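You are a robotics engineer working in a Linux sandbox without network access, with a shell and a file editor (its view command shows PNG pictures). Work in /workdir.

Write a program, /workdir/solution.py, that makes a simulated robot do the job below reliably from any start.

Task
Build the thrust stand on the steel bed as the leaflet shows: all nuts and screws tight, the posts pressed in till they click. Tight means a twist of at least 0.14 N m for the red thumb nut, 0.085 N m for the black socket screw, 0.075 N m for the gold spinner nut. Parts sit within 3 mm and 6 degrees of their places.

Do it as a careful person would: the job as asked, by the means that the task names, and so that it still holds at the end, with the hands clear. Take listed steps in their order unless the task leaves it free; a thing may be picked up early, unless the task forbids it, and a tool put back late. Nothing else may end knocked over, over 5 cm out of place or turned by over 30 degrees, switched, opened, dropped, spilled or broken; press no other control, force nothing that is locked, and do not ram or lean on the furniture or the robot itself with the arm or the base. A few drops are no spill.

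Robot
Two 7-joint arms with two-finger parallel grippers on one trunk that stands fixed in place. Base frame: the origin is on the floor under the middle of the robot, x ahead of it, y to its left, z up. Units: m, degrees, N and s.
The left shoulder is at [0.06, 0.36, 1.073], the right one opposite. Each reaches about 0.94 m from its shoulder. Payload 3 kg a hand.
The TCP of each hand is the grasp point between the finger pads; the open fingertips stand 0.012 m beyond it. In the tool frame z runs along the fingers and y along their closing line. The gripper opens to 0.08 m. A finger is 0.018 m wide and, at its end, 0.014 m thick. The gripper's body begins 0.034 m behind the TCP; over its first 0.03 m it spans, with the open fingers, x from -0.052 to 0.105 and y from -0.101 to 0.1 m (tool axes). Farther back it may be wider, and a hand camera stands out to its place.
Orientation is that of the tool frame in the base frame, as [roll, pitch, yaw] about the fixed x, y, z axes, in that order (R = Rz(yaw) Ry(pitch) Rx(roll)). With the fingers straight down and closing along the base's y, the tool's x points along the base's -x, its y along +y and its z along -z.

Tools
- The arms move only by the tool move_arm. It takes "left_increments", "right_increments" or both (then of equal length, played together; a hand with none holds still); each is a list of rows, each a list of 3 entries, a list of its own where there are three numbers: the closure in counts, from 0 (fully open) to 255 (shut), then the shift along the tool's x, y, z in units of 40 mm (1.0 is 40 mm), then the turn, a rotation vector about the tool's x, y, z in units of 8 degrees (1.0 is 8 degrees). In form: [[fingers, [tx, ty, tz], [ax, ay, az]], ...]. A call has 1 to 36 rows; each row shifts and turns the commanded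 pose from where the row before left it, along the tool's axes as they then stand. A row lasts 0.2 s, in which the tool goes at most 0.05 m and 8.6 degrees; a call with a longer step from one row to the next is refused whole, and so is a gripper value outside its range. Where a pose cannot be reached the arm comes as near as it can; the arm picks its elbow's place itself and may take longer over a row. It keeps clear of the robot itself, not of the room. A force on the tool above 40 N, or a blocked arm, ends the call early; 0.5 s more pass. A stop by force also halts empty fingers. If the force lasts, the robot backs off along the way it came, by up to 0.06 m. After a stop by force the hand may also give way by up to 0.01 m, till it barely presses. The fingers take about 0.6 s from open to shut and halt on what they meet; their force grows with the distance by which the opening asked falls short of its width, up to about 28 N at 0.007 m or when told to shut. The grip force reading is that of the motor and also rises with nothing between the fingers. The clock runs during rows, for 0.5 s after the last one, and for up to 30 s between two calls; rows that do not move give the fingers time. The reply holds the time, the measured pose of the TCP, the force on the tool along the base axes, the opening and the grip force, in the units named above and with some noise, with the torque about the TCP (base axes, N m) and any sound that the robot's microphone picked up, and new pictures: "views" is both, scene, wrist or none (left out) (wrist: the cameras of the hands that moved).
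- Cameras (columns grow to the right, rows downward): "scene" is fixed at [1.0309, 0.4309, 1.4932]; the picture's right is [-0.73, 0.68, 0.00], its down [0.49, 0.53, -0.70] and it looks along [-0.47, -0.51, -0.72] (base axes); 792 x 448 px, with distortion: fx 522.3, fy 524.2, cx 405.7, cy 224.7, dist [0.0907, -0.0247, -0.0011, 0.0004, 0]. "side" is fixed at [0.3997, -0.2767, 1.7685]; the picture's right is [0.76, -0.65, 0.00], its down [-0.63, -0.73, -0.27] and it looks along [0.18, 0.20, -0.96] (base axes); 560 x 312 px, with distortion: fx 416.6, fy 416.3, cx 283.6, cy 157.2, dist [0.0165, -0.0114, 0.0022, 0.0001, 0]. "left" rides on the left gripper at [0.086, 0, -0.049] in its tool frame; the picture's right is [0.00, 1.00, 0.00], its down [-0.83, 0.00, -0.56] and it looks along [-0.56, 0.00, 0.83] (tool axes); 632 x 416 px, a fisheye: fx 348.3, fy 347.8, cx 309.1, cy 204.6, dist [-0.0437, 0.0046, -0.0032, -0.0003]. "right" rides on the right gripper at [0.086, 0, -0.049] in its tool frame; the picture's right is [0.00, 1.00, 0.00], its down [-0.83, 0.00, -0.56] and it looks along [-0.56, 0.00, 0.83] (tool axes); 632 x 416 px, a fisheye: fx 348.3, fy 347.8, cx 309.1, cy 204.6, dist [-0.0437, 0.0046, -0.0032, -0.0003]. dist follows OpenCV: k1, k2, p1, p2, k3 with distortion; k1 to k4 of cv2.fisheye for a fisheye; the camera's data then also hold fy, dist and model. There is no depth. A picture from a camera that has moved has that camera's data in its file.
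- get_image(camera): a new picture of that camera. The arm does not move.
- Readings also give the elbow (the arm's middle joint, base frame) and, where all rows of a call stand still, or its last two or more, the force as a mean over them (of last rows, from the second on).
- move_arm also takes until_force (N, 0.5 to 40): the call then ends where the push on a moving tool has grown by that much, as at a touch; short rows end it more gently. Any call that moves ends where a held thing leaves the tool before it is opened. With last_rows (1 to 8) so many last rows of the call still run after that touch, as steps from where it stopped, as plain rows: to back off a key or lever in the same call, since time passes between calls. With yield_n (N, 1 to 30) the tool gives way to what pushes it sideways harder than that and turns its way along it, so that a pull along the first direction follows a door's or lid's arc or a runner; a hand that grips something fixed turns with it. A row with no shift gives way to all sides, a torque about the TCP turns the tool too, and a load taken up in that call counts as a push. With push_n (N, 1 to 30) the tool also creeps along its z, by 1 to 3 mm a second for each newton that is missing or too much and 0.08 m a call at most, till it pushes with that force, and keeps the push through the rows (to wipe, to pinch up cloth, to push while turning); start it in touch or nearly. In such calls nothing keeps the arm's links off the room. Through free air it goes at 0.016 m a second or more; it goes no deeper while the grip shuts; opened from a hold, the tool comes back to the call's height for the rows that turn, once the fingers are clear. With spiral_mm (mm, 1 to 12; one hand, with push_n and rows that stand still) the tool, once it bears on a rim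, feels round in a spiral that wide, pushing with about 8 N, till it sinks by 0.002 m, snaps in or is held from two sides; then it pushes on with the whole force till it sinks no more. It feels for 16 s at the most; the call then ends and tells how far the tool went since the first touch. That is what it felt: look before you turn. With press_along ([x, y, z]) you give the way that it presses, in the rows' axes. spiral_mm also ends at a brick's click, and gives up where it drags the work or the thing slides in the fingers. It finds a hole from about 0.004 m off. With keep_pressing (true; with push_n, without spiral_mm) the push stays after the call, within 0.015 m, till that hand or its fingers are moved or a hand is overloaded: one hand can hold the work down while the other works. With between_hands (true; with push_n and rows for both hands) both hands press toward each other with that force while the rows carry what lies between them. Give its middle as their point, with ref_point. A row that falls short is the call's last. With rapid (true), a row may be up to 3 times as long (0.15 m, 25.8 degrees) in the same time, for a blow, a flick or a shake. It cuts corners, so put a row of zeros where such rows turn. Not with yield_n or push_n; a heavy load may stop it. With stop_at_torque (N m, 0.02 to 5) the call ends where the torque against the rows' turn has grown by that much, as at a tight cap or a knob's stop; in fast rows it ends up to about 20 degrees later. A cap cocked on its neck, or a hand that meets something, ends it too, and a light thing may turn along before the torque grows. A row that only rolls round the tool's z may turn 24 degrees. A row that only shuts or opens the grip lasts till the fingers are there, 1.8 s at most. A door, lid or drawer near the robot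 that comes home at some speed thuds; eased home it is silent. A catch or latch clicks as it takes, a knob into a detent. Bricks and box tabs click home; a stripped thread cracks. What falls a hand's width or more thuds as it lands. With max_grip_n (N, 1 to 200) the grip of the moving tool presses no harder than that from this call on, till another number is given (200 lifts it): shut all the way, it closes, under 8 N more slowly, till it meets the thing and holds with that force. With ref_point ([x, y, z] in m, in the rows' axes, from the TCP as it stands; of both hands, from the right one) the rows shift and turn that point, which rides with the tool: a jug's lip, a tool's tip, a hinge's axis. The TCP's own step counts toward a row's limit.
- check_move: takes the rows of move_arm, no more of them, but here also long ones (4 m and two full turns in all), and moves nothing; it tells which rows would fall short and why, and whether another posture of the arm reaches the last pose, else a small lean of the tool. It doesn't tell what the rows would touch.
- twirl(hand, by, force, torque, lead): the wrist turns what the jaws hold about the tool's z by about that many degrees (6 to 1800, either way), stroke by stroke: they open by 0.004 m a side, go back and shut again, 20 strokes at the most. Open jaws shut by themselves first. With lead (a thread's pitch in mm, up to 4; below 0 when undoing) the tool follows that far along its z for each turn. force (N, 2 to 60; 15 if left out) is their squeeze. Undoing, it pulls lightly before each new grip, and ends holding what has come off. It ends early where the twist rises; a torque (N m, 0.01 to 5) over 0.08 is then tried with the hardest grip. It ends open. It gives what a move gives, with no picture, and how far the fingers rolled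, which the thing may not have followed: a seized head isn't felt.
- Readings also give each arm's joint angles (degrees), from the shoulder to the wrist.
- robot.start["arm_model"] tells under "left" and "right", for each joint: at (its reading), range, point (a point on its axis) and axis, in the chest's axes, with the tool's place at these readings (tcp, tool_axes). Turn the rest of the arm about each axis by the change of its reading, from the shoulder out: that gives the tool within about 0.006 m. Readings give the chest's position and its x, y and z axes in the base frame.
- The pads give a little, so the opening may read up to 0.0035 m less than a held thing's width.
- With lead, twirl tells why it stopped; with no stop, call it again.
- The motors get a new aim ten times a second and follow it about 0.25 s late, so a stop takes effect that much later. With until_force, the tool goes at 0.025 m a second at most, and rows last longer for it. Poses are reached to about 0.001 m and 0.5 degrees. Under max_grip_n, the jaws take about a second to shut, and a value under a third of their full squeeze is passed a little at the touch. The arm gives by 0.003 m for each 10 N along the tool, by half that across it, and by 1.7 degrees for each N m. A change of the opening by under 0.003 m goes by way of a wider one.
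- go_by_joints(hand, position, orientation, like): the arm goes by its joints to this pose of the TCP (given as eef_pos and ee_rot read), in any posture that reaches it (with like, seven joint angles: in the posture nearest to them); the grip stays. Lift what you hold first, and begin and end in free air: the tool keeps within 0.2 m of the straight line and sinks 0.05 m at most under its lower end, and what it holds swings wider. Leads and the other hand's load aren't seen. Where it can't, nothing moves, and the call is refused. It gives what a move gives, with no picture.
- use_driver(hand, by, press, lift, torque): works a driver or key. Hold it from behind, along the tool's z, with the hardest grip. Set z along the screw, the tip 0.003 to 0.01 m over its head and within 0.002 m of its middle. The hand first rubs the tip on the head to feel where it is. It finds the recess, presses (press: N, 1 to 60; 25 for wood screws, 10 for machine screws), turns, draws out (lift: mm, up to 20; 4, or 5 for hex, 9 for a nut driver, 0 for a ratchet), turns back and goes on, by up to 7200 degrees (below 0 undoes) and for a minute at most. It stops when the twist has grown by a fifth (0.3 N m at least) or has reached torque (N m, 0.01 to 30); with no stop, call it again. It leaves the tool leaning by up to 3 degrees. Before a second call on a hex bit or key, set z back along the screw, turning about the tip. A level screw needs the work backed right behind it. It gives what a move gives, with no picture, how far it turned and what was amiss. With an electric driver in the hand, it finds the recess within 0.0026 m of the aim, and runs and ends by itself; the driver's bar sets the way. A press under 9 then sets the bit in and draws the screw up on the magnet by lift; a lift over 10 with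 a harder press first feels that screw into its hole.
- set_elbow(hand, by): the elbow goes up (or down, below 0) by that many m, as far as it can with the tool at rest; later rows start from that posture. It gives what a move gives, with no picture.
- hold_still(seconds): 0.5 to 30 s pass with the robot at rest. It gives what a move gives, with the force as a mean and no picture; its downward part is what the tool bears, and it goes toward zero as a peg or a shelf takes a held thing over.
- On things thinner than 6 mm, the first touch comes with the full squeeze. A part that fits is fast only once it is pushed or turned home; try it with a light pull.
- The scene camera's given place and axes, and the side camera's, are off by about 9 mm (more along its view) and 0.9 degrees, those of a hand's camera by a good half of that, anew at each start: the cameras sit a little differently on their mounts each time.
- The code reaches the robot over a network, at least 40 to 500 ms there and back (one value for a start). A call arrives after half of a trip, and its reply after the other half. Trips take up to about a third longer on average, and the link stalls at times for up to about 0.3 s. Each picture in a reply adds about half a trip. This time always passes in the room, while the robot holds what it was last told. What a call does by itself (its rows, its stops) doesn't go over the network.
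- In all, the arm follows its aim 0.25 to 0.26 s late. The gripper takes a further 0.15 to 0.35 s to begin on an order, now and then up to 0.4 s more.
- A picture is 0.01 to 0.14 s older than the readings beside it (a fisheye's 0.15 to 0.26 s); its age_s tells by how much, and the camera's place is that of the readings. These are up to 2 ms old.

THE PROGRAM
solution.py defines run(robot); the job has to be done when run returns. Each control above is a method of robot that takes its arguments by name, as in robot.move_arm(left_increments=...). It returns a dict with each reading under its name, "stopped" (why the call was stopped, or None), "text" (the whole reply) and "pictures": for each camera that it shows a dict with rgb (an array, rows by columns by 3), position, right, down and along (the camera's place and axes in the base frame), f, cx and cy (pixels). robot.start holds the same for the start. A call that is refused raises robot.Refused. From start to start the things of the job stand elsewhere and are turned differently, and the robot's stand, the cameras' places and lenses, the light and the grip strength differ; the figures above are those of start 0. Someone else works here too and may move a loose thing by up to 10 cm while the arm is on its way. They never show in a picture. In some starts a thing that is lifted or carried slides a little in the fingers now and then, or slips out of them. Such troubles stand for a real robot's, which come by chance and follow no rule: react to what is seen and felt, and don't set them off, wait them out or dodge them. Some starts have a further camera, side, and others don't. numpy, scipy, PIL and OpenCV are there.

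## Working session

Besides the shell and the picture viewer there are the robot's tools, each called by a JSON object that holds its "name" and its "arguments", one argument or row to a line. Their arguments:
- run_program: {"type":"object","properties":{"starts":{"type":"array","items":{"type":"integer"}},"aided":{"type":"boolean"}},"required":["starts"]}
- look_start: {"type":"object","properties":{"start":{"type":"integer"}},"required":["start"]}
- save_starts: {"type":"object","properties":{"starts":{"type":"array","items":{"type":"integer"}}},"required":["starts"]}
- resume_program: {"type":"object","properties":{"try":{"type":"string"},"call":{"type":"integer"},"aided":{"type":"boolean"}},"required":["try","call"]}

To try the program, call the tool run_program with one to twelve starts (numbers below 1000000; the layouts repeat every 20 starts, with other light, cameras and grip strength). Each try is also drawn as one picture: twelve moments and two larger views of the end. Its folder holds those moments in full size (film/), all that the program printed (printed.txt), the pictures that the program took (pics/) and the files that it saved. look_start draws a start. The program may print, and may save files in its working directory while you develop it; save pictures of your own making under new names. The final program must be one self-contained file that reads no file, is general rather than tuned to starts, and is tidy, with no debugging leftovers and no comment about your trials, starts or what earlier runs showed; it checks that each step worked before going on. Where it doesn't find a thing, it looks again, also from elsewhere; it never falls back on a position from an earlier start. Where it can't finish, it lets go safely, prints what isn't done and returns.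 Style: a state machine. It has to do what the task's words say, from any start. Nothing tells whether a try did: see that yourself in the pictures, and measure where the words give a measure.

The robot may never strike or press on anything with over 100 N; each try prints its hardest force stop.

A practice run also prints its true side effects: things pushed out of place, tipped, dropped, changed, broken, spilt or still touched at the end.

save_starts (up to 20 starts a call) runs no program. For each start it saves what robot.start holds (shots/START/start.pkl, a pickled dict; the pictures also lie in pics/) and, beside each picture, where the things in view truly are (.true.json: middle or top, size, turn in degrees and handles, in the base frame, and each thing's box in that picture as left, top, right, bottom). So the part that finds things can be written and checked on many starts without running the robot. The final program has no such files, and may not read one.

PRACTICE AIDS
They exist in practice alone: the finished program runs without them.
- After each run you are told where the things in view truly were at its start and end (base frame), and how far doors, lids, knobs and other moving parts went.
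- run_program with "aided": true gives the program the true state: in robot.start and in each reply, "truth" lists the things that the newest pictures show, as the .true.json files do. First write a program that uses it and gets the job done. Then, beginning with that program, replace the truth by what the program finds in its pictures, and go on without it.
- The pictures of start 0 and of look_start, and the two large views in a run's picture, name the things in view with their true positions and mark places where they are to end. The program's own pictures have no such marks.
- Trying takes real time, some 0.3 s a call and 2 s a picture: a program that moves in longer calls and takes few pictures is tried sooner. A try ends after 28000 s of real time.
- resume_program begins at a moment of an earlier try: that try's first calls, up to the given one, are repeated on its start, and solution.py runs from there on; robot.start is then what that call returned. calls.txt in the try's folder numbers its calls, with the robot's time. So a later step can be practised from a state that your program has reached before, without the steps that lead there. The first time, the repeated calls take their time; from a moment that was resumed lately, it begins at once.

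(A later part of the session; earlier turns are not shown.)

View /workdir/v/a.png

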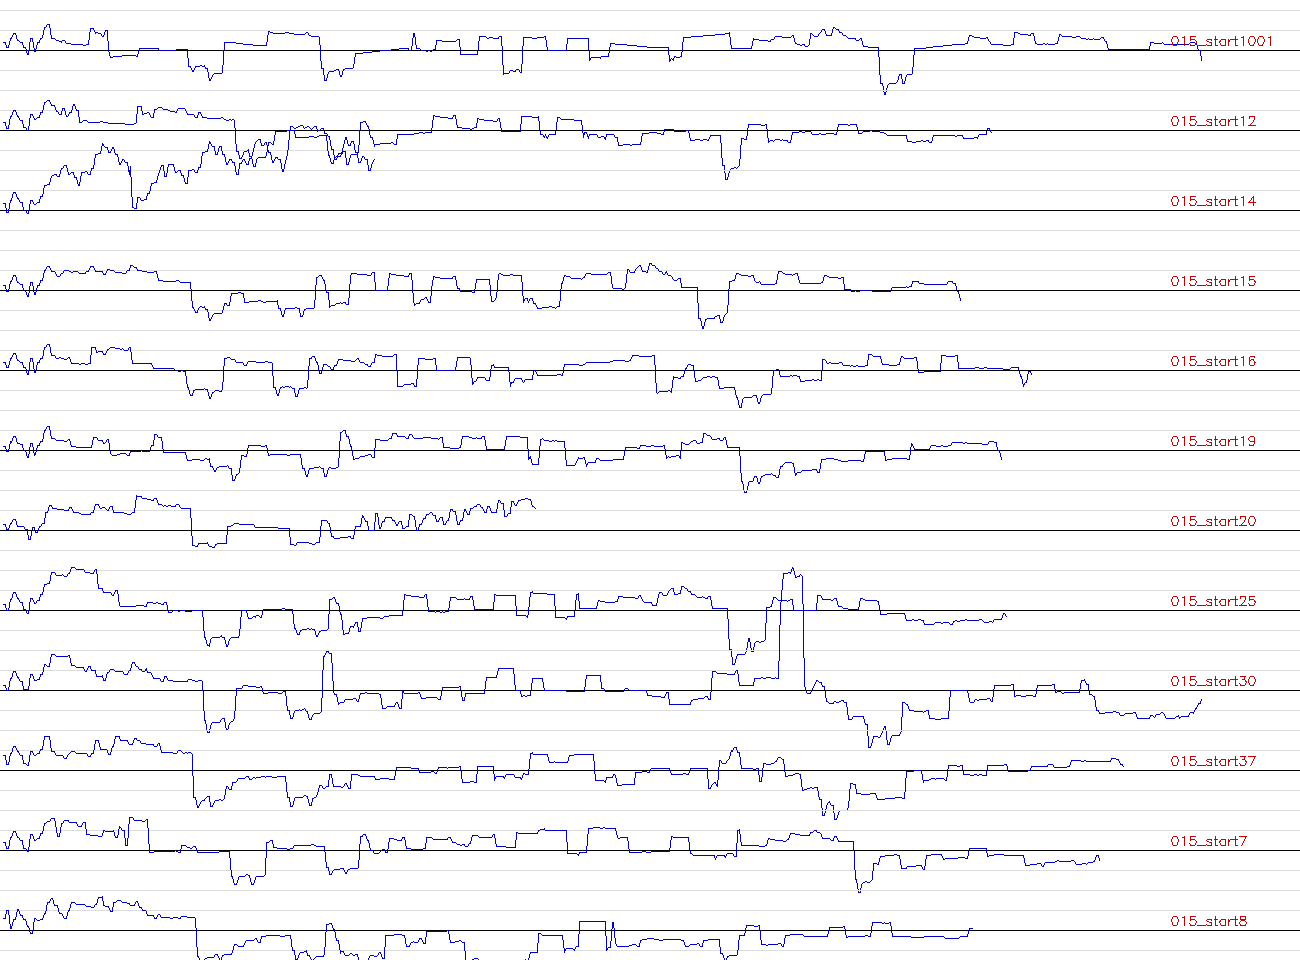

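```bash
cd /workdir/dev && wc -l p*.py && cat p4_arm.py
```

```text
    88 p1_geometry.py
   249 p2_shapes.py
   408 p3_vision.py
   218 p4_arm.py
   163 p5_bench.py
   151 p6_plan.py
   783 p7_job.py
  2060 total


# --------------------------------------------------------------------------
# The arms
# --------------------------------------------------------------------------

ROW_SHIFT, ROW_TURN, MOST_ROWS = 40 * MM, 8.0, 36
SHUT = 255
LIGHT_TOUCH = 3.0
ARM_SPLAY = 0.19  # how far the tool strays outward as the arm gives under a push


class Trouble(Exception):
    """Something did not go as it should."""


class Dropped(Trouble):
    """The held thing has left the fingers."""


class ArmModel:
    """Kinematics of one arm, from the joint axes that the robot reports."""

    def __init__(self, start, side):
        model = start["arm_model"][side]
        chest = np.array(start["chest position"], float)
        self.at = np.radians(model["at"])
        self.limits = np.radians(model["range"])
        self.points = np.array(model["point"], float) + chest
        self.axes = unit(model["axis"])
        self.tool = shift(*(np.array(model["tcp"]) + chest))
        self.tool[:3, :3] = Rotation.from_matrix(np.array(model["tool_axes"]).T).as_matrix()
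        self.sense = float(np.sign(self.axes[0, 2]))

    def forward(self, joints):
        """Tool poses, joint points and joint axes for rows of joint angles."""
        pose = np.tile(np.eye(4), (len(joints), 1, 1))
        points, axes = [], []
        for point, axis, angle in zip(self.points, self.axes, (joints - self.at).T):
            points.append(pose[:, :3, :3] @ point + pose[:, :3, 3])
            axes.append(pose[:, :3, :3] @ axis)
            step = np.tile(np.eye(4), (len(joints), 1, 1))
            step[:, :3, :3] = Rotation.from_rotvec(angle[:, None] * axis).as_matrix()
            step[:, :3, 3] = point - step[:, :3, :3] @ point
            pose = pose @ step
        return pose @ self.tool, np.stack(points, 1), np.stack(axes, 1)

    def solve(self, poses):
        """Joint angles for each pose with the elbow upright, and how many
        degrees they stay inside their limits (below 0: out of reach)."""
        poses = np.asarray(poses)
        ahead = poses[:, :3, 3] - 0.3 * poses[:, :3, 2] - self.points[0]
        bearing = np.arctan2(ahead[:, 1], ahead[:, 0])
        yaw = np.arctan2(-poses[:, 0, 1], poses[:, 1, 1])
        joints = np.tile(np.radians([0.0, 25.0, 0.0, 125.0, 0.0, 40.0, 0.0]), (len(poses), 1))
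        joints[:, 0], joints[:, 6] = self.sense * bearing, self.sense * (bearing - yaw)
        free = [0, 1, 3, 4, 5, 6]
        for _ in range(20):
            tool, points, axes = self.forward(joints)
            twist = Rotation.from_matrix(poses[:, :3, :3] @ tool[:, :3, :3].transpose(0, 2, 1)).as_rotvec()
            miss = np.hstack([poses[:, :3, 3] - tool[:, :3, 3], 0.2 * twist])
            if np.abs(miss).max() < 1e-4:
                break
            slope = np.concatenate([np.cross(axes, tool[:, None, :3, 3] - points), 0.2 * axes], -1)[:, free]
            normal = slope @ slope.transpose(0, 2, 1) + 1e-5 * np.eye(6)
            step = np.linalg.solve(normal, slope @ miss[..., None])[..., 0]
            joints[:, free] += step / np.maximum(1, np.abs(step).max(1, keepdims=True) / 0.4)
        middle = self.limits.mean(1)
        joints = middle + wrap(joints - middle, 2 * math.pi)
        room = np.degrees(np.minimum(joints - self.limits[:, 0], self.limits[:, 1] - joints))
        # A nearly straight elbow or wrist is as bad as a limit.
        room[:, 3] = np.minimum(room[:, 3], np.degrees(joints[:, 3]) - 28)
        room[:, 5] = np.minimum(room[:, 5], np.degrees(joints[:, 5]) - 5)
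        return joints, np.where(np.abs(miss).max(1) < 5e-4, room.min(1), -1.0)

    def links(self, joints):
        """Points (rows, points, 3) that enclose the arm's links."""
        _, points, axes = self.forward(joints)
        elbow, wrist = points[:, 3], points[:, 4]
        balls = [(points[:, 2], 0.065), ((points[:, 0] + points[:, 2]) / 2, 0.065),
                 (elbow + 0.055 * axes[:, 3], 0.056), (elbow - 0.055 * axes[:, 3], 0.056),
                 (0.7 * elbow + 0.3 * wrist, 0.075), (0.35 * elbow + 0.65 * wrist, 0.06),
                 (wrist, 0.049), (wrist + 0.07 * axes[:, 5], 0.056)]
        outward = unit([way for way in itertools.product((-1, 0, 1), (-1, 0, 1), (-1, 0)) if any(way)])
        return np.concatenate([centre[:, None] + radius * outward for centre, radius in balls], 1)


class Hand:
    """One arm with its gripper and camera.

    pose is the measured pose of the tool and aim the commanded one. While the
    hand holds a thing, its load, hold is that thing's pose in the tool frame.
    clicks counts the catches heard to snap in, less those heard to pop out."""

    def __init__(self, robot, side):
        self.robot, self.side = robot, side
        self.arm = ArmModel(robot.start, side)
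        self.mount = np.eye(4)
        self.closure = 0
        self.load = self.hold = self.grasp = None
        self.clicks = 0
        self._read(robot.start)
        self.aim = self.pose

    def _read(self, reply):
        self.pose = shift(*reply[f"{self.side}_eef_pos"])
        self.pose[:3, :3] = Rotation.from_euler("xyz", reply[f"{self.side}_ee_rot"], degrees=True).as_matrix()
        self.joints = np.radians(reply[f"{self.side}_joint angles"])
        self.opening = reply[f"{self.side}_gripper_width"]
        self.stop = reply["stopped"] or ""
        heard = "".join(line for line in reply["text"].splitlines() if line.startswith("heard"))
        self.clicks += heard.count("snap") - heard.count("pop")

    def _call(self, control, keeps_aim=True, **arguments):
        try:
            reply = control(**arguments)
        except self.robot.Refused as refusal:
            self.aim = self.pose
            raise Trouble(f"a move was refused: {refusal}") from refusal
        self._read(reply)
        if self.stop or not keeps_aim:
            self.aim = self.pose
        if self.load and ("left the tool" in self.stop or self.opening < 2 * MM):
            raise Dropped(f"the {self.load.kind.name} has slipped out of the fingers")
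        return reply

    def _play(self, rows, **options):
        return self._call(self.robot.move_arm, **{f"{self.side}_increments": rows}, **options)

    def _rows_to(self, goal, stride):
        twist = pose_twist(inverse(self.aim) @ goal)
        count = max(1, math.ceil(np.linalg.norm(twist[:3]) / stride),
                    math.ceil(math.degrees(np.linalg.norm(twist[3:])) / ROW_TURN))
        step, spin = twist[:3] / count, twist[3:] / count
        self.aim = goal
        return [[self.closure, (Rotation.from_rotvec(-index * spin).apply(step) / ROW_SHIFT).tolist(),
                 (np.degrees(spin) / ROW_TURN).tolist()] for index in range(count)]

    def _still_rows(self, count=1):
        return [[self.closure, [0, 0, 0], [0, 0, 0]]] * count

    def follow(self, poses, stride=ROW_SHIFT):
        """Goes through free air, in straight lines from pose to pose."""
        rows = [row for pose in poses for row in self._rows_to(pose, stride)]
        for first in range(0, len(rows), MOST_ROWS):
            self._play(rows[first:first + MOST_ROWS])
            if self.stop:
                raise Trouble(f"the {self.side} arm was stopped on its way: {self.stop}")

    def rise(self, height):
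        self.follow([raised(self.aim, height)], 20 * MM)
        self.aim = self.pose

    def pull_up(self, height):
        """Lifts what the fingers have gripped; tells whether it came free."""
        self._play(self._rows_to(raised(self.aim, height), 5 * MM), keeps_aim=False, until_force=14)
        return not self.stop

    def lower(self, depth, force=LIGHT_TOUCH, stride=4 * MM):
        """Goes straight down till it bears on something; tells whether it does.
        A touch counts once a second try gets no farther."""
        start, touched_at = self.aim, np.inf
        while True:
            self._play(self._rows_to(raised(start, -depth), max(stride, depth / 30)), until_force=force)
            if "row's line" in self.stop:
                self.aim = raised(start, self.pose[2, 3] - start[2, 3])
            if not self.stop or touched_at - self.pose[2, 3] < MM:
                return bool(self.stop)
            touched_at = self.pose[2, 3]

    def push_down(self, force, inward=0.0, **options):
        """Pushes with a force; the push may slant toward the shoulder."""
        way = inward * unit((self.arm.points[0] - self.pose[:3, 3]) * (1, 1, 0)) - UP
        self._play(self._still_rows(4), keeps_aim=False, push_n=force,
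                   press_along=(self.pose[:3, :3].T @ unit(way)).tolist(), **options)

    def home_in(self, goal, point=(0, 0, 0)):
        """Takes out what the arm misses a pose by, at a point of the tool frame."""
        for _ in range(4):
            about = shift(*apply(self.pose, point))
            miss = pose_twist(inverse(about) @ goal @ inverse(self.pose) @ about)
            if np.hypot(*miss[:2]) < 0.3 * MM and abs(miss[2]) < MM and np.degrees(np.abs(miss[3:]).max()) < 0.45:
                break
            self.follow([about @ twist_pose(0.75 * miss) @ inverse(about) @ self.aim])

    def take_posture(self, pose):
        """Goes to a pose by the joints; the tool may swing wide on the way."""
        joints, _ = self.arm.solve([pose])
        angles = Rotation.from_matrix(pose[:3, :3]).as_euler("xyz", degrees=True)
        self._call(self.robot.go_by_joints, hand=self.side, position=pose[:3, 3].tolist(),
                   orientation=angles.tolist(), like=np.degrees(joints[0]).tolist())
        self.aim = self.pose if self.stop else pose

    def ask_opening(self, width):
        self.closure = int(np.clip(round(SHUT * (1 - width / FULL_OPENING)), 0, SHUT))

    def set_opening(self, width):
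        self.ask_opening(width)
        self._play(self._still_rows())

    def let_go(self, width):
        self.load = None
        self.set_opening(width)

    def look(self):
        reply = self._play(self._still_rows(), views="wrist")
        return View(reply["pictures"][self.side], self.mount, self.pose, self.opening)

    def twirl(self, degrees, lead, torque):
        """Turns what is between the fingers; tells by how much."""
        reply = self._call(self.robot.twirl, keeps_aim=False, hand=self.side, by=degrees, force=30,
                           lead=math.copysign(lead, degrees), torque=torque)
        self.ask_opening(self.opening)
        return reply["fingers rolled"]

    def work_driver(self, degrees, torque):
        self._call(self.robot.use_driver, keeps_aim=False, hand=self.side, by=degrees,
                   press=10, lift=5, torque=torque)
```

```bash
cd /workdir/dev && cat p6_plan.py
```

```text
# --------------------------------------------------------------------------
# Planning: poses that are in reach and clear of everything, and ways to them
# --------------------------------------------------------------------------

PAD_MIDDLE = (0, 4)
PAD_SPOTS = (PAD_MIDDLE, (2.5, 4), (-2.5, 4), (0, 7), (5.5, 5), (-5.5, 5), (0, 9.5),
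             (4, 8), (-4, 8), (6.5, 9.5), (-6.5, 9.5))
TILTS = range(-45, 46, 5)
ROLLS = (0, 5, -5, 10, -10)
LIFT_TO_SPARE = 0.09


@dataclass
class Grasp:
    approach: np.ndarray  # pose of the thing in the tool frame before the fingers shut
    hold: np.ndarray      # the same once the pads have lined it up
    contact: np.ndarray   # where the pads touch it, in the tool frame
    width: float
    opening: float        # of the fingers before and after


def strains(bench, hand, tools, opening, skip=None):
    """A cost for each tool pose: small with room to spare, infinite if it can't be taken."""
    _, firsts, copies = np.unique(tools.reshape(-1, 16).round(4) + 0.0, axis=0,
                                  return_index=True, return_inverse=True)
    tools, relief = tools[firsts], bench.relief(skip)
    costs = np.zeros(len(tools))

    def charge(chosen, room, least, ample, weight=1):
        costs[chosen] += np.where(room < least, np.inf, weight * ramp(room, ample, least))
        return np.flatnonzero(np.isfinite(costs))

    alive = np.arange(len(tools))
    for shape, margin, least in ((fingers(opening), Relief.TIGHT, 0.9 * MM), (HAND, Relief.FAIR, 4 * MM)):
        alive = charge(alive, bench.wall_gap(apply_each(tools[alive], shape.corners)), 1.5 * MM, 15 * MM, 3)
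        points = apply_each(tools[alive], shape.cloud)
        costs[alive] += 1.5 * (relief.headroom(points, margin + 1) < least)
        alive = charge(alive, relief.headroom(points, margin), least, 2 * least)
    for lift in (0, LIFT_TO_SPARE):
        if len(alive):
            joints, room = hand.arm.solve(raised(tools[alive], lift))
            links = hand.arm.links(joints)
            costs[alive] += 0.05 * np.abs(joints[:, 6] - hand.joints[6])
            charge(alive, np.minimum(bench.wall_gap(links), relief.headroom(links, Relief.WIDE)), 4 * MM, 30 * MM, 2)
            alive = charge(alive, room, 3, 18)
    return costs[copies.ravel()]


def easiest(bench, hand, tools, opening, extra=0.0, skip=None):
    """The index of the best of some tool poses, or None."""
    tools = np.asarray(tools)
    costs = strains(bench, hand, tools, opening, skip) + extra
    return int(costs.argmin()) if np.isfinite(costs.min()) else None


def grip_frames(thing):
    """For each grip width, the tool frames that close on the thing with a level closing line."""
    down = -thing.pose[:3, 2] if lean_of(thing.pose) < 20 else -UP
    lines = [thing.pose[:3, :3] @ turn("z", yaw)[:3, 0] for _, yaw, _ in thing.kind.grips]
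    most_slope = min(0.35, min(abs(line @ down) for line in lines) + 0.05)
    frames = {}
    for (point, _, width), line in zip(thing.kind.grips, lines):
        for side in (line, -line) if abs(line @ down) < most_slope else ():
            frame = shift(*apply(thing.pose, np.array(point) * MM))
            across = unit(np.cross(side, down))
            frame[:3, :3] = np.stack([across, side, np.cross(across, side)], 1)
            frames.setdefault(width * MM, []).append(frame)
    return frames


def plan_grasp(bench, hand, thing, goals, goal_costs, end_on=False):
    """The best grasp that can be had both where the thing is and at one of the goals;
    with end_on, only one that has the thing's axis along the tool's."""
    groups = []
    for rank, (width, frames) in enumerate(grip_frames(thing).items()):
        for roll, tilt, (x, z), spare in itertools.product(ROLLS, TILTS, PAD_SPOTS, (16, 8)):
            if end_on and (roll or tilt or x or lean_of(thing.pose) > 20):
                continue
            if not roll or (thing.kind.shape.radius < 20 * MM and tilt <= 30 and spare == 8):
                cost = 3 * rank + abs(roll) + abs(tilt) / 8 + math.dist((x, z), PAD_MIDDLE) / 4 + 2 * (spare < 16)
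                groups.append((cost, width, np.array(frames), roll, tilt, np.array([x, 0, z]) * MM, spare * MM))
    best_cost, best = np.inf, None
    for cost, width, frames, roll, tilt, contact, spare in sorted(groups, key=lambda group: group[0]):
        if cost > best_cost - 0.5:
            break
        opening = min(FULL_OPENING, width + spare)
        stance = turn("y", -tilt) @ shift(*-contact)
        tools, holds = frames @ turn("x", roll) @ stance, inverse(frames @ stance) @ thing.pose
        costs = cost + strains(bench, hand, tools, opening, thing)
        alive = [index for index in np.flatnonzero(costs < best_cost)
                 if HAND.depth(apply(holds[index], thing.kind.shape.probes)).min() > 1.5 * MM]
        if alive:
            placing = (goals[None] @ inverse(holds[alive])[:, None]).reshape(-1, 4, 4)
            placing = strains(bench, hand, placing, opening, thing).reshape(len(alive), -1)
            costs = costs[alive] + (placing + goal_costs).min(1)
            if costs.min() < best_cost:
                best_cost, index = costs.min(), alive[costs.argmin()]
                best = Grasp(inverse(tools[index]) @ thing.pose, holds[index], contact, width, opening)
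    return best


def plan_view(bench, hand, target, reach, yaw, tilt):
    """A tool pose from which the camera looks at a point, about as asked, or None."""
    options = list(itertools.product((1, 1.25, 1.6), range(-180, 180, 15), range(-30, 31, 10)))
    costs = np.array([8 * (farther - 1) + abs(aside) / 25 + abs(more) / 12 for farther, aside, more in options])
    tools = np.array([pointing_down(target, yaw + aside, tilt + more)
                      @ shift(*(-farther * reach * CAMERA_SIGHT - CAMERA_ON_TOOL))
                      for farther, aside, more in options])
    for chosen in (costs < 2, costs < 5, costs < np.inf):
        index = easiest(bench, hand, tools[chosen], FULL_OPENING, costs[chosen])
        if index is not None:
            return tools[chosen][index]
    return None


def plan_way(bench, hand, goal):
    """Poses that lead up and across, over everything in the way, to above a goal."""
    ends, _ = hand.arm.solve([hand.aim, goal])
    ends[0] = hand.joints + wrap(ends[0] - hand.joints, 2 * math.pi)
    count = math.ceil(max(np.degrees(np.abs(ends[1] - ends[0]).max()) / 7, distance(hand.aim, goal) / 0.03))
    tools, _, _ = hand.arm.forward(np.linspace(*ends, max(count, 1) + 1))
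    tools[0], tools[-1] = hand.aim, goal
    asked = FULL_OPENING * (1 - hand.closure / SHUT)
    cloud = [HAND.cloud[::3], fingers(hand.opening).probes]
    cloud.append(apply(hand.hold, hand.load.kind.shape.probes) if hand.load else fingers(asked).probes)
    cloud = np.vstack(cloud)
    tools[:, 1, 3] += np.maximum(0, 15 * MM - bench.wall_gap(apply_each(tools, cloud)))
    points = apply_each(tools, cloud)
    room = np.minimum(bench.relief().headroom(points, Relief.WIDE) - (0.03 if hand.load else 0.02),
                      points[..., 2].min(1) - bench.height - 0.06)
    heights = np.pad(tools[:, 2, 3] - room, 1, "edge")
    heights = np.max([heights[:-2], heights[1:-1], heights[2:], np.linspace(*tools[[0, -1], 2, 3], len(tools))], 0)
    tools[:, 2, 3] = np.minimum(np.maximum.accumulate(heights), np.maximum.accumulate(heights[::-1])[::-1])
    return [raised(hand.aim, tools[0, 2, 3] - hand.aim[2, 3]), *tools, raised(goal, tools[-1, 2, 3] - goal[2, 3])]


def travel(bench, hand, goal):
    if distance(hand.aim, goal) < 8 * MM and angle_between(hand.aim, goal) < 4:
        hand.follow([goal])
        return
    way, stride = plan_way(bench, hand, goal), 0.035 if hand.load else 0.045
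    hand.follow(way, stride)
    if distance(hand.pose, way[-1]) > 6 * MM or angle_between(hand.pose, way[-1]) > 4:
        clear = bench.height + 0.26 + (hand.load.kind.shape.radius if hand.load else 0)
        hand.aim = hand.pose
        hand.rise(max(0, clear - hand.pose[2, 3]))
        hand.take_posture(raised(way[-1], max(0, clear - way[-1][2, 3])))
    if distance(hand.aim, goal) > 0.1 * MM:
        hand.follow([goal], stride)
```

```bash
cd /workdir/dev && sed -n 1,400p p7_job.py
```

```text
# --------------------------------------------------------------------------
# The job, as the leaflet shows it
# --------------------------------------------------------------------------

@dataclass(eq=False)
class Step:
    """One part and its place. Lengths are in millimetres."""
    part: str
    base: str
    place: tuple          # in the frame of the base
    entry: float          # height over the place at which the part meets its guide
    loose: float = 0.0    # height at which it is let go, before it is fastened
    lean: float = 0.0     # degrees by which it is set leaning
    lead: float = 0.0     # pitch of a nut that the fingers turn
    torque: float = 0.0   # twist that tightens it, with a margin
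    push: float = 0.0     # force that presses it home

    @property
    def perches(self):
        """Whether the part would fall off if it were let go before its first turns."""
        return self.entry - self.loose < 2

    @property
    def thread(self):
        """Degrees by which a nut turns from loose to tight."""
        return 360 * self.loose / self.lead


DRIVER_HOME = Step("driver", "driver stand", (0, 0, 4), 40)
DRIVER_ASIDE = Step("driver", "driver stand", (-92, 0, 3), 11, lean=4)
LEAFLET_STEPS = (
    Step("spacer", "bed", (np.mean(STUDS), 0, 0), 46),
    Step("load cell", "bed", (0, 0, 12), 34),
    *(Step("thumb nut", "bed", (x, 0, 34), 12, loose=6.5, lead=1.0, torque=0.2) for x in STUDS),
    Step("motor", "load cell", (0, 0, 14), 8),
    *(Step("screw", "load cell", (x, 0, 16), 12, loose=5, torque=0.13) for x in sorted(SCREW_HOLES)),
    DRIVER_HOME,
    Step("propeller", "load cell", (0, 0, 48), 14),
    Step("spinner nut", "load cell", (0, 0, 57), 5.5, loose=4.5, lead=0.8, torque=0.12),
    *(Step("post", "bed", (x, y, -8), 8, loose=1.7, push=20) for x, y in GUARD_SPOTS),
    Step("guard ring", "bed", (0, 0, 55.5), 12, loose=4.5),
)
*POST_STEPS, RING_STEP = GUARD_STEPS = LEAFLET_STEPS[-4:]
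SCREW_STEPS = [step for step in LEAFLET_STEPS if step.part == "screw"]
LOOSE_PARTS = ("guard ring", "load cell", "motor", "spacer", "propeller", "thumb nut", "spinner nut", "screw")
PEG_HEIGHT = 13 * MM
SPARE_HOLE_LEAN = 11

FIRST_LOOKS = ((0.5, -0.25), (0.5, 0.0), (0.6, -0.2), (0.5, -0.4))
PARKING = {"left": pointing_down((0.30, 0.62, 1.15)), "right": pointing_down((0.40, -0.36, 1.12))}
SURVEY_LOOKS = ((-0.1, -0.22, -25), (-0.1, 0.0, -25), (-0.1, 0.24, -25),
                (0.1, 0.24, -10), (0.1, 0.0, -10), (0.1, -0.22, -10))
CALIBRATION_LOOKS = ((0.2, -90, 0), (0.15, -90, -25), (0.2, 0, 15), (0.2, 0, -30),
                     (0.15, 90, -25), (0.2, 90, 0), (0.18, 170, -15))
MOUNT_DOUBT = spread(5, 5, 7, 0.6, 0.6, 0.6)
HOVER = 70 * MM
MOST_SETBACKS = 12


class State(enum.Enum):
    PREPARE = enum.auto()
    SURVEY = enum.auto()
    NEXT_STEP = enum.auto()
    LOCATE = enum.auto()
    GRIP = enum.auto()
    STAGE = enum.auto()
    DRIVE = enum.auto()
    CARRY = enum.auto()
    SET_IN = enum.auto()
    CHECK = enum.auto()
    TWIRL = enum.auto()
    PRESS = enum.auto()
    RECOVER = enum.auto()
    INSPECT = enum.auto()
    GIVE_UP = enum.auto()
    DONE = enum.auto()


class Builder:
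    """The state machine. Each state is the method of its name and returns the next state."""

    def __init__(self, robot):
        self.right, self.left = Hand(robot, "right"), Hand(robot, "left")
        self.hand = self.right
        self.bench = Bench()
        self.first_view = None
        self.surveyed = False
        self.step = self.thing = self.goal = None
        self.agenda = list(LEAFLET_STEPS)
        self.seated = {}       # step -> the thing that sits at its place
        self.fastened = set()
        self.done = set()
        self.turned = 0.0      # degrees by which the present nut has been turned on
        self.setbacks = 0

    def run(self):
        state = State.PREPARE
        while state is not State.DONE:
            try:
                state = getattr(self, state.name.lower())()
            except Trouble as trouble:
                print(f"Setback: {trouble}.")
                if isinstance(trouble, Dropped):
                    self.lose(self.hand.load, apply(self.hand.pose @ self.hand.hold, self.hand.load.kind.shape.centre))
                    self.hand.load = None
                self.setbacks += 1
                state = State.RECOVER
            if self.setbacks > MOST_SETBACKS and state is not State.DONE:
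                state = State.GIVE_UP

    # ---- Looking -----------------------------------------------------------

    def look_at(self, target, reach, yaw=0.0, tilt=0.0):
        """A list with one view of the point, or with none if the hand can't get there."""
        tool = plan_view(self.bench, self.right, target, reach, yaw, tilt)
        if tool is None:
            return []
        self.right.ask_opening(FULL_OPENING)
        travel(self.bench, self.right, tool)
        return [self.right.look()]

    def look_twice_at(self, target, reach):
        yaw = wrap(yaw_of(self.right.aim) - 180)
        return self.look_at(target, reach, yaw, -10) + self.look_at(target, reach, yaw - math.copysign(90, yaw - 30), 0)

    def look_round(self, yaw=0.0):
        middle = self.bench.named("bed")[0].centre
        return [view for x, y, tilt in SURVEY_LOOKS
                for view in self.look_at((middle[0] + x, middle[1] + y, self.bench.height), 0.3, yaw, tilt)]

    def find_loose_parts(self, views):
        """Gives a pose to each loose part that has none yet and shows in the views."""
        bench = self.bench
        for name in LOOSE_PARTS:
            missing = [thing for thing in bench.named(name) if thing.pose is None]
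            support = PEG_HEIGHT * (name == "propeller")
            fits = bench.detect(KINDS[name], views, bench.area(), support, count=6 * len(missing)) if missing else []
            for thing in missing:
                score, pose = best_of([fit for fit in fits if bench.overlap(thing.kind.shape, fit[1]) < 2 * MM])
                thing.pose = pose if score > SURE_MERIT else None

    def calibrate(self, views, reaches, marks_only=False):
        """Fits the camera's mount and the bed together; what else is known moves with the bed."""
        bed = self.bench.named("bed")[0]
        pose = refine(BED, bed.pose, views, bed.pose, spread(10, 10, 5, yaw=2), self.bench.blockers(bed),
                      reaches, marks_only, MOUNT_DOUBT)
        correction = pose @ inverse(bed.pose)
        for thing in self.bench.known():
            thing.pose = correction @ thing.pose
        self.bench.height = pose[2, 3] - 10 * MM

    def track(self, views):
        """Keeps the places of the bed and the holders under the hand up to date."""
        hand = self.hand
        held = [(hand.load.kind.shape, hand.pose @ hand.hold)] if hand.load else []
        for base in self.bench.known():
            below = np.hypot(*(base.centre - hand.pose[:3, 3])[:2]) < base.kind.shape.radius
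            if views and below and base.kind.name in ("bed", "rack", "driver stand"):
                self.bench.track(base, views, held)

    def measure(self, thing):
        """Takes the place of a part on which others are to sit."""
        views = self.look_twice_at(apply(thing.pose, (0, 0, 0.02)), 0.15)
        self.track(views)
        shape, blockers = thing.kind.shape, self.bench.blockers(thing)
        level = flat(*thing.pose[:2, 3], self.bench.height + 22 * MM, yaw_of(thing.pose))
        score, pose = settle_on(thing.kind, level, views, blockers, 3) if views else (0, None)
        if score < LEAST_MERIT:
            raise Trouble(f"the {thing.kind.name} can't be seen in its place")
        thing.pose = refine(shape, pose, views, pose, spread(0.5, 0.5, yaw=0.3), blockers, (1.5, 1, 1), True)

    def holders(self, kind):
        """Poses in which a thing of a kind would stand in a holder or sit on its guide."""
        poses = []
        if kind.name == "post":
            poses += [rack.pose @ shift(x * MM, 0, 6 * MM) for rack in self.bench.named("rack") for x in RACK_HOLES]
        if kind.name == "driver":
            poses += self.seats(DRIVER_HOME) + self.seats(DRIVER_ASIDE)
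        elif self.step and self.step.part == kind.name:
            poses += [raised(self.place(self.step), height * MM) for height in np.arange(0, self.step.entry + 5, 5)]
        taken = [thing.pose for thing in self.bench.known() if thing.kind is kind]
        return [pose for pose in poses if all(distance(pose, other) > 8 * MM for other in taken)]

    def fit_in_holder(self, kind, pose, views, skip=None):
        lean = min(8.0, 0.4 / kind.shape.radius)
        yaw = lean * (kind.period > 0)
        return fit_within(kind.shape, pose, views, self.bench.blockers(skip), kind.shape.centre * (1, 1, 0),
                          spread(0, 0, 3, lean / 2, lean / 2, yaw), spread(0.6, 0.6, 2, lean / 2, lean / 2, yaw))

    def candidates(self, kind, views, area):
        """(merit, pose) pairs for all ways in which a thing may lie in an area, best first."""
        fits = [self.fit_in_holder(kind, pose, nearest_views(pose[:3, 3] + kind.shape.centre, views) or views)
                for pose in self.holders(kind) if common_area(area, area_round(pose[:3, 3], 5 * MM))]
        supports = [(0.0, common_area(area, self.bench.area()))]
        for name, height in (("bed", 10 * MM), ("propeller stand", PEG_HEIGHT), ("load cell", 44 * MM)):
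            for below in self.bench.named(name):
                if below.pose is not None and (name != "load cell" or below in self.seated.values()):
                    corners = apply(below.pose, below.kind.shape.corners)
                    supports.append((height, common_area(area, zip(corners.min(0), corners.max(0)))))
        for (height, part), fall in itertools.product(supports, ((0, 0), *kind.falls)):
            if part:
                fits += self.bench.detect(kind, views, part, height, fall, count=4)
        return sorted(fits, key=lambda fit: -fit[0])

    def examine(self, thing, pose):
        """Looks closely at a spot where the thing may be; gives the best merit and pose."""
        kind, shape = thing.kind, thing.kind.shape
        middle = apply(pose, shape.centre)
        thing.pose = pose
        try:
            views = self.look_twice_at(middle, 0.13 + 0.7 * shape.radius)
        finally:
            thing.pose = None
        fits = self.candidates(kind, views, area_round(middle, 15 * MM)) if views else []
        for _, start in fits[:2] + [(0, pose)] * bool(views):
            score, propped = fit_within(shape, start, views, self.bench.blockers(), shape.centre,
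                                        spread(3, 3, 6, 8, 8), spread(3, 3, 5, 10, 10, 5))
            fits.append((score - 0.1, propped))
        return best_of(fits)

    def seek(self, thing, nearby):
        """The pose of a lost thing, near where it was last or anywhere on the bench, or None."""
        if nearby:
            views = self.look_twice_at((*thing.last_seen[:2], self.bench.height + 20 * MM), 0.27)
            area = area_round(thing.last_seen, 0.13)
        else:
            views, area = self.look_round(yaw=(0, 45, -45)[int(self.setbacks) % 3]), self.bench.area()
        examined = []
        for score, pose in self.candidates(thing.kind, views, area) if views else ():
            middle = apply(pose, thing.kind.shape.centre)
            if score < LEAST_MERIT / 2 or len(examined) == 3:
                break
            if all(np.linalg.norm(middle - other) > 20 * MM for other in examined):
                examined.append(middle)
                score, pose = self.examine(thing, pose)
                if score > SURE_MERIT - 0.015 * self.setbacks:
                    return pose
        return None

    def look_at_load(self):
        """Brings the pose of the held thing up to date; tells how far it has shifted."""
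        hand, shape = self.hand, self.hand.load.kind.shape
        view = hand.look()
        score, pose = fit_in_fingers(shape, hand.pose @ hand.hold, view, hand.grasp.contact)
        before = hand.hold
        if score > LEAST_MERIT:
            hand.hold = inverse(hand.pose) @ pose
        self.track([view])
        return np.linalg.norm(apply(hand.hold, shape.corners) - apply(before, shape.corners), axis=1).max()

    # ---- Places ------------------------------------------------------------

    def place(self, step):
        return self.bench.named(step.base)[0].pose @ shift(*(np.array(step.place) * MM))

    def seats(self, step, yaw=0.0):
        """The ways in which a part that has been set in may have come to rest."""
        place = self.place(step) @ turn("z", yaw)
        if step.lead:
            return [raised(place, height * MM) for height in np.arange(0, step.entry + 1, 5)]
        if step.lean:
            return [place] + [place @ turn("z", side) @ turn("y", SPARE_HOLE_LEAN) @ turn("z", -side)
                              for side in range(0, 360, 30)]
        return [raised(place, step.loose / 3 * MM)]

    def goals(self):
        """The poses in which the present part may be set in, and their costs."""
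        step, period = self.step, self.thing.kind.period
        yaws = np.arange(0, 360, period or 7.5)
        rest = raised(self.place(step), step.loose * MM) @ turn("x", step.lean)
        costs = 10.0 * (np.abs(wrap(yaws)) > 10) * (step.part == "driver")
        return np.array([rest @ turn("z", yaw) for yaw in yaws]), costs

    def sits(self, step, pose, height_mm):
        """Whether a pose is at the step's place, or no more than so high over it."""
        relative, kind = inverse(self.place(step)) @ pose, KINDS[step.part]
        turned = abs(wrap(yaw_of(relative), kind.period)) if kind.period else 0.0
        heights = apply(relative, kind.shape.corners)[:, 2] - kind.shape.corners[:, 2]
        return (np.hypot(*relative[:2, 3]) < 2.5 * MM and turned < 5 and lean_of(relative) < 10 + 2 * step.lean
                and -5 * MM < heights.mean() < height_mm * MM and heights.max() < (height_mm + 2) * MM)

    def is_in(self, pose):
        """Whether the present part is far enough in to be fastened, or to stay."""
        step = self.step
        return self.sits(step, pose, step.entry + 1.5 if step.lead or step in GUARD_STEPS else step.loose + 2.5)

    def posts_are_fast(self):
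        """Whether as many clicks hold as there are posts in the bed."""
        return self.right.clicks + self.left.clicks >= sum(step in self.seated for step in POST_STEPS)

    def is_threaded(self, step):
        """Whether a nut or screw was last known to be some way along its thread."""
        return step.torque and self.sits(step, self.seated[step].pose, step.loose - 1.5)

    def staging_goals(self, hand):
        """Poses on a free spot of the mat in which the present part can be set down, and their costs."""
        thing, bench = self.thing, self.bench
        kind, relief = thing.kind, bench.relief(thing)
        free = cv2.distanceTransform(np.uint8(relief.layers[0] < bench.height + MM), cv2.DIST_L2, 5) * relief.CELL
        (front, back), (right, left) = bench.mat
        inset = kind.shape.radius + 20 * MM
        spots = np.mgrid[front + inset:back - inset:0.01, right + 0.12:left - inset:0.01].reshape(2, -1).T
        merits = np.minimum(free[tuple(relief.cells(spots).T)], inset + 40 * MM)
        for reaching in {hand, self.right}:
            span = np.linalg.norm(spots - reaching.arm.points[0, :2], axis=1)
            merits -= np.maximum(0, np.abs(span - 0.55) - 0.13) + 0.01 * np.abs(span - 0.55)
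        rests = [(0, resting(kind.shape))]
        if thing.pose is not None and lean_of(thing.pose) > 30:
            leans = [lean for lean in (-kind.rights_itself, kind.rights_itself) if lean]
            rests += [(3, resting(kind.shape, *fall)) for lean in leans for fall in ((lean, 0), (0, lean))]
            rests += [(20, resting(kind.shape, *fall)) for fall in kind.falls[:1] if lean_of(thing.pose) > 150 > max(fall)]
        options = list(itertools.product(rests, range(0, 360, 15)))
        spot = spots[merits.argmax()]
        return (np.array([flat(*spot, bench.height, yaw) @ rest for (_, rest), yaw in options]),
                np.array([float(cost) for (cost, _), _ in options]))

    def driver_is_in_the_way(self):
        driver = self.bench.named("driver")[0]
        return (self.thing is not driver and driver.pose is not None and self.sits(DRIVER_HOME, driver.pose, 5)
                and distance(driver.pose, self.thing.pose) < 0.14)

    def plan_driver_detour(self):
        """Has the driver wait in a spare hole of its stand till the present step is done."""
        self.agenda.insert(self.agenda.index(self.step), replace(DRIVER_ASIDE))
        if DRIVER_HOME in self.done:
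            self.done.remove(DRIVER_HOME)
            self.agenda.remove(DRIVER_HOME)
            self.agenda.insert(self.agenda.index(self.step) + 1, DRIVER_HOME)

    # ---- Handling ----------------------------------------------------------

    def lose(self, thing, last_seen):
        thing.pose, thing.last_seen = None, last_seen
        self.seated = {step: other for step, other in self.seated.items() if other is not thing}

    def park(self, hand):
        travel(self.bench, hand, PARKING[hand.side])

    def come_down_to(self, tool):
        """Brings the open fingers down round something, from above it."""
        hand = self.hand
        touched = hand.lower(hand.aim[2, 3] - tool[2, 3] - 25 * MM)
        if not touched:
            hand.home_in(raised(tool, 25 * MM))
            touched = hand.lower(hand.pose[2, 3] - tool[2, 3])
        return not touched or hand.pose[2, 3] - tool[2, 3] < 1.5 * MM

    def pick_up(self, grasp):
        """Grips the present part from above and lifts it."""
        hand, thing = self.hand, self.thing
        tool = thing.pose @ inverse(grasp.approach)
        self.lose(thing, thing.centre)
        if not self.come_down_to(tool):
            raise Trouble(f"the fingers met something on their way to the {thing.kind.name}")
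        hand.set_opening(0)
        if not -4.5 * MM < hand.opening - grasp.width < 3 * MM or hand.opening < 2 * MM:
            hand.set_opening(grasp.opening)
            raise Trouble(f"the fingers did not get the {thing.kind.name}")
        x, _, z = apply(inverse(hand.pose) @ tool, grasp.contact) - grasp.contact
        hand.load, hand.grasp, hand.hold = thing, grasp, shift(x, 0, z) @ grasp.hold
        if not hand.pull_up(45 * MM):
            hand.let_go(grasp.opening)
            raise Trouble(f"the {thing.kind.name} does not come free")

    def carry_over(self, goals, costs, height):
        """Takes the load to above the best of the goals, and tells which that is."""
        hand = self.hand
        tools = goals @ inverse(hand.hold)
        index = easiest(self.bench, hand, tools, hand.grasp.opening, costs)
        if index is None:
            index = easiest(self.bench, hand, raised(tools, 4 * MM), hand.opening + 4 * MM, costs)
        if index is not None:
            travel(self.bench, hand, raised(tools[index], height))
            return goals[index]
        return None

    def put_aside(self):
        """Sets the load down on a free spot of the mat."""
        hand, thing = self.hand, self.hand.load
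        goal = self.carry_over(*self.staging_goals(hand), 50 * MM)
        hand.lower(56 * MM if goal is not None else hand.pose[2, 3] - self.bench.height, stride=3 * MM)
        self.lose(thing, apply(hand.pose @ hand.hold, thing.kind.shape.centre))
        hand.let_go(hand.grasp.opening)
        hand.rise(HOVER)

    def holds_end_on(self):
        """Whether the load's axis lies along the tool's, as it must to be turned."""
        return lean_of(self.hand.hold) > 177 and np.hypot(*self.hand.hold[:2, 3]) < 3 * MM

    def turn_nut(self):
        """Turns the nut between the fingers on, for as long as one call lasts.
        Fingers that slip round it are asked for less of a margin."""
        hand, step = self.hand, self.step
        slipping = self.turned > 1.4 * step.thread
        self.turned += hand.twirl(1800, step.lead, step.torque * (0.82 if slipping else 1))
        if "rose to the torque" in hand.stop:
            self.fastened.add(step)
        elif slipping or hand.stop:
```

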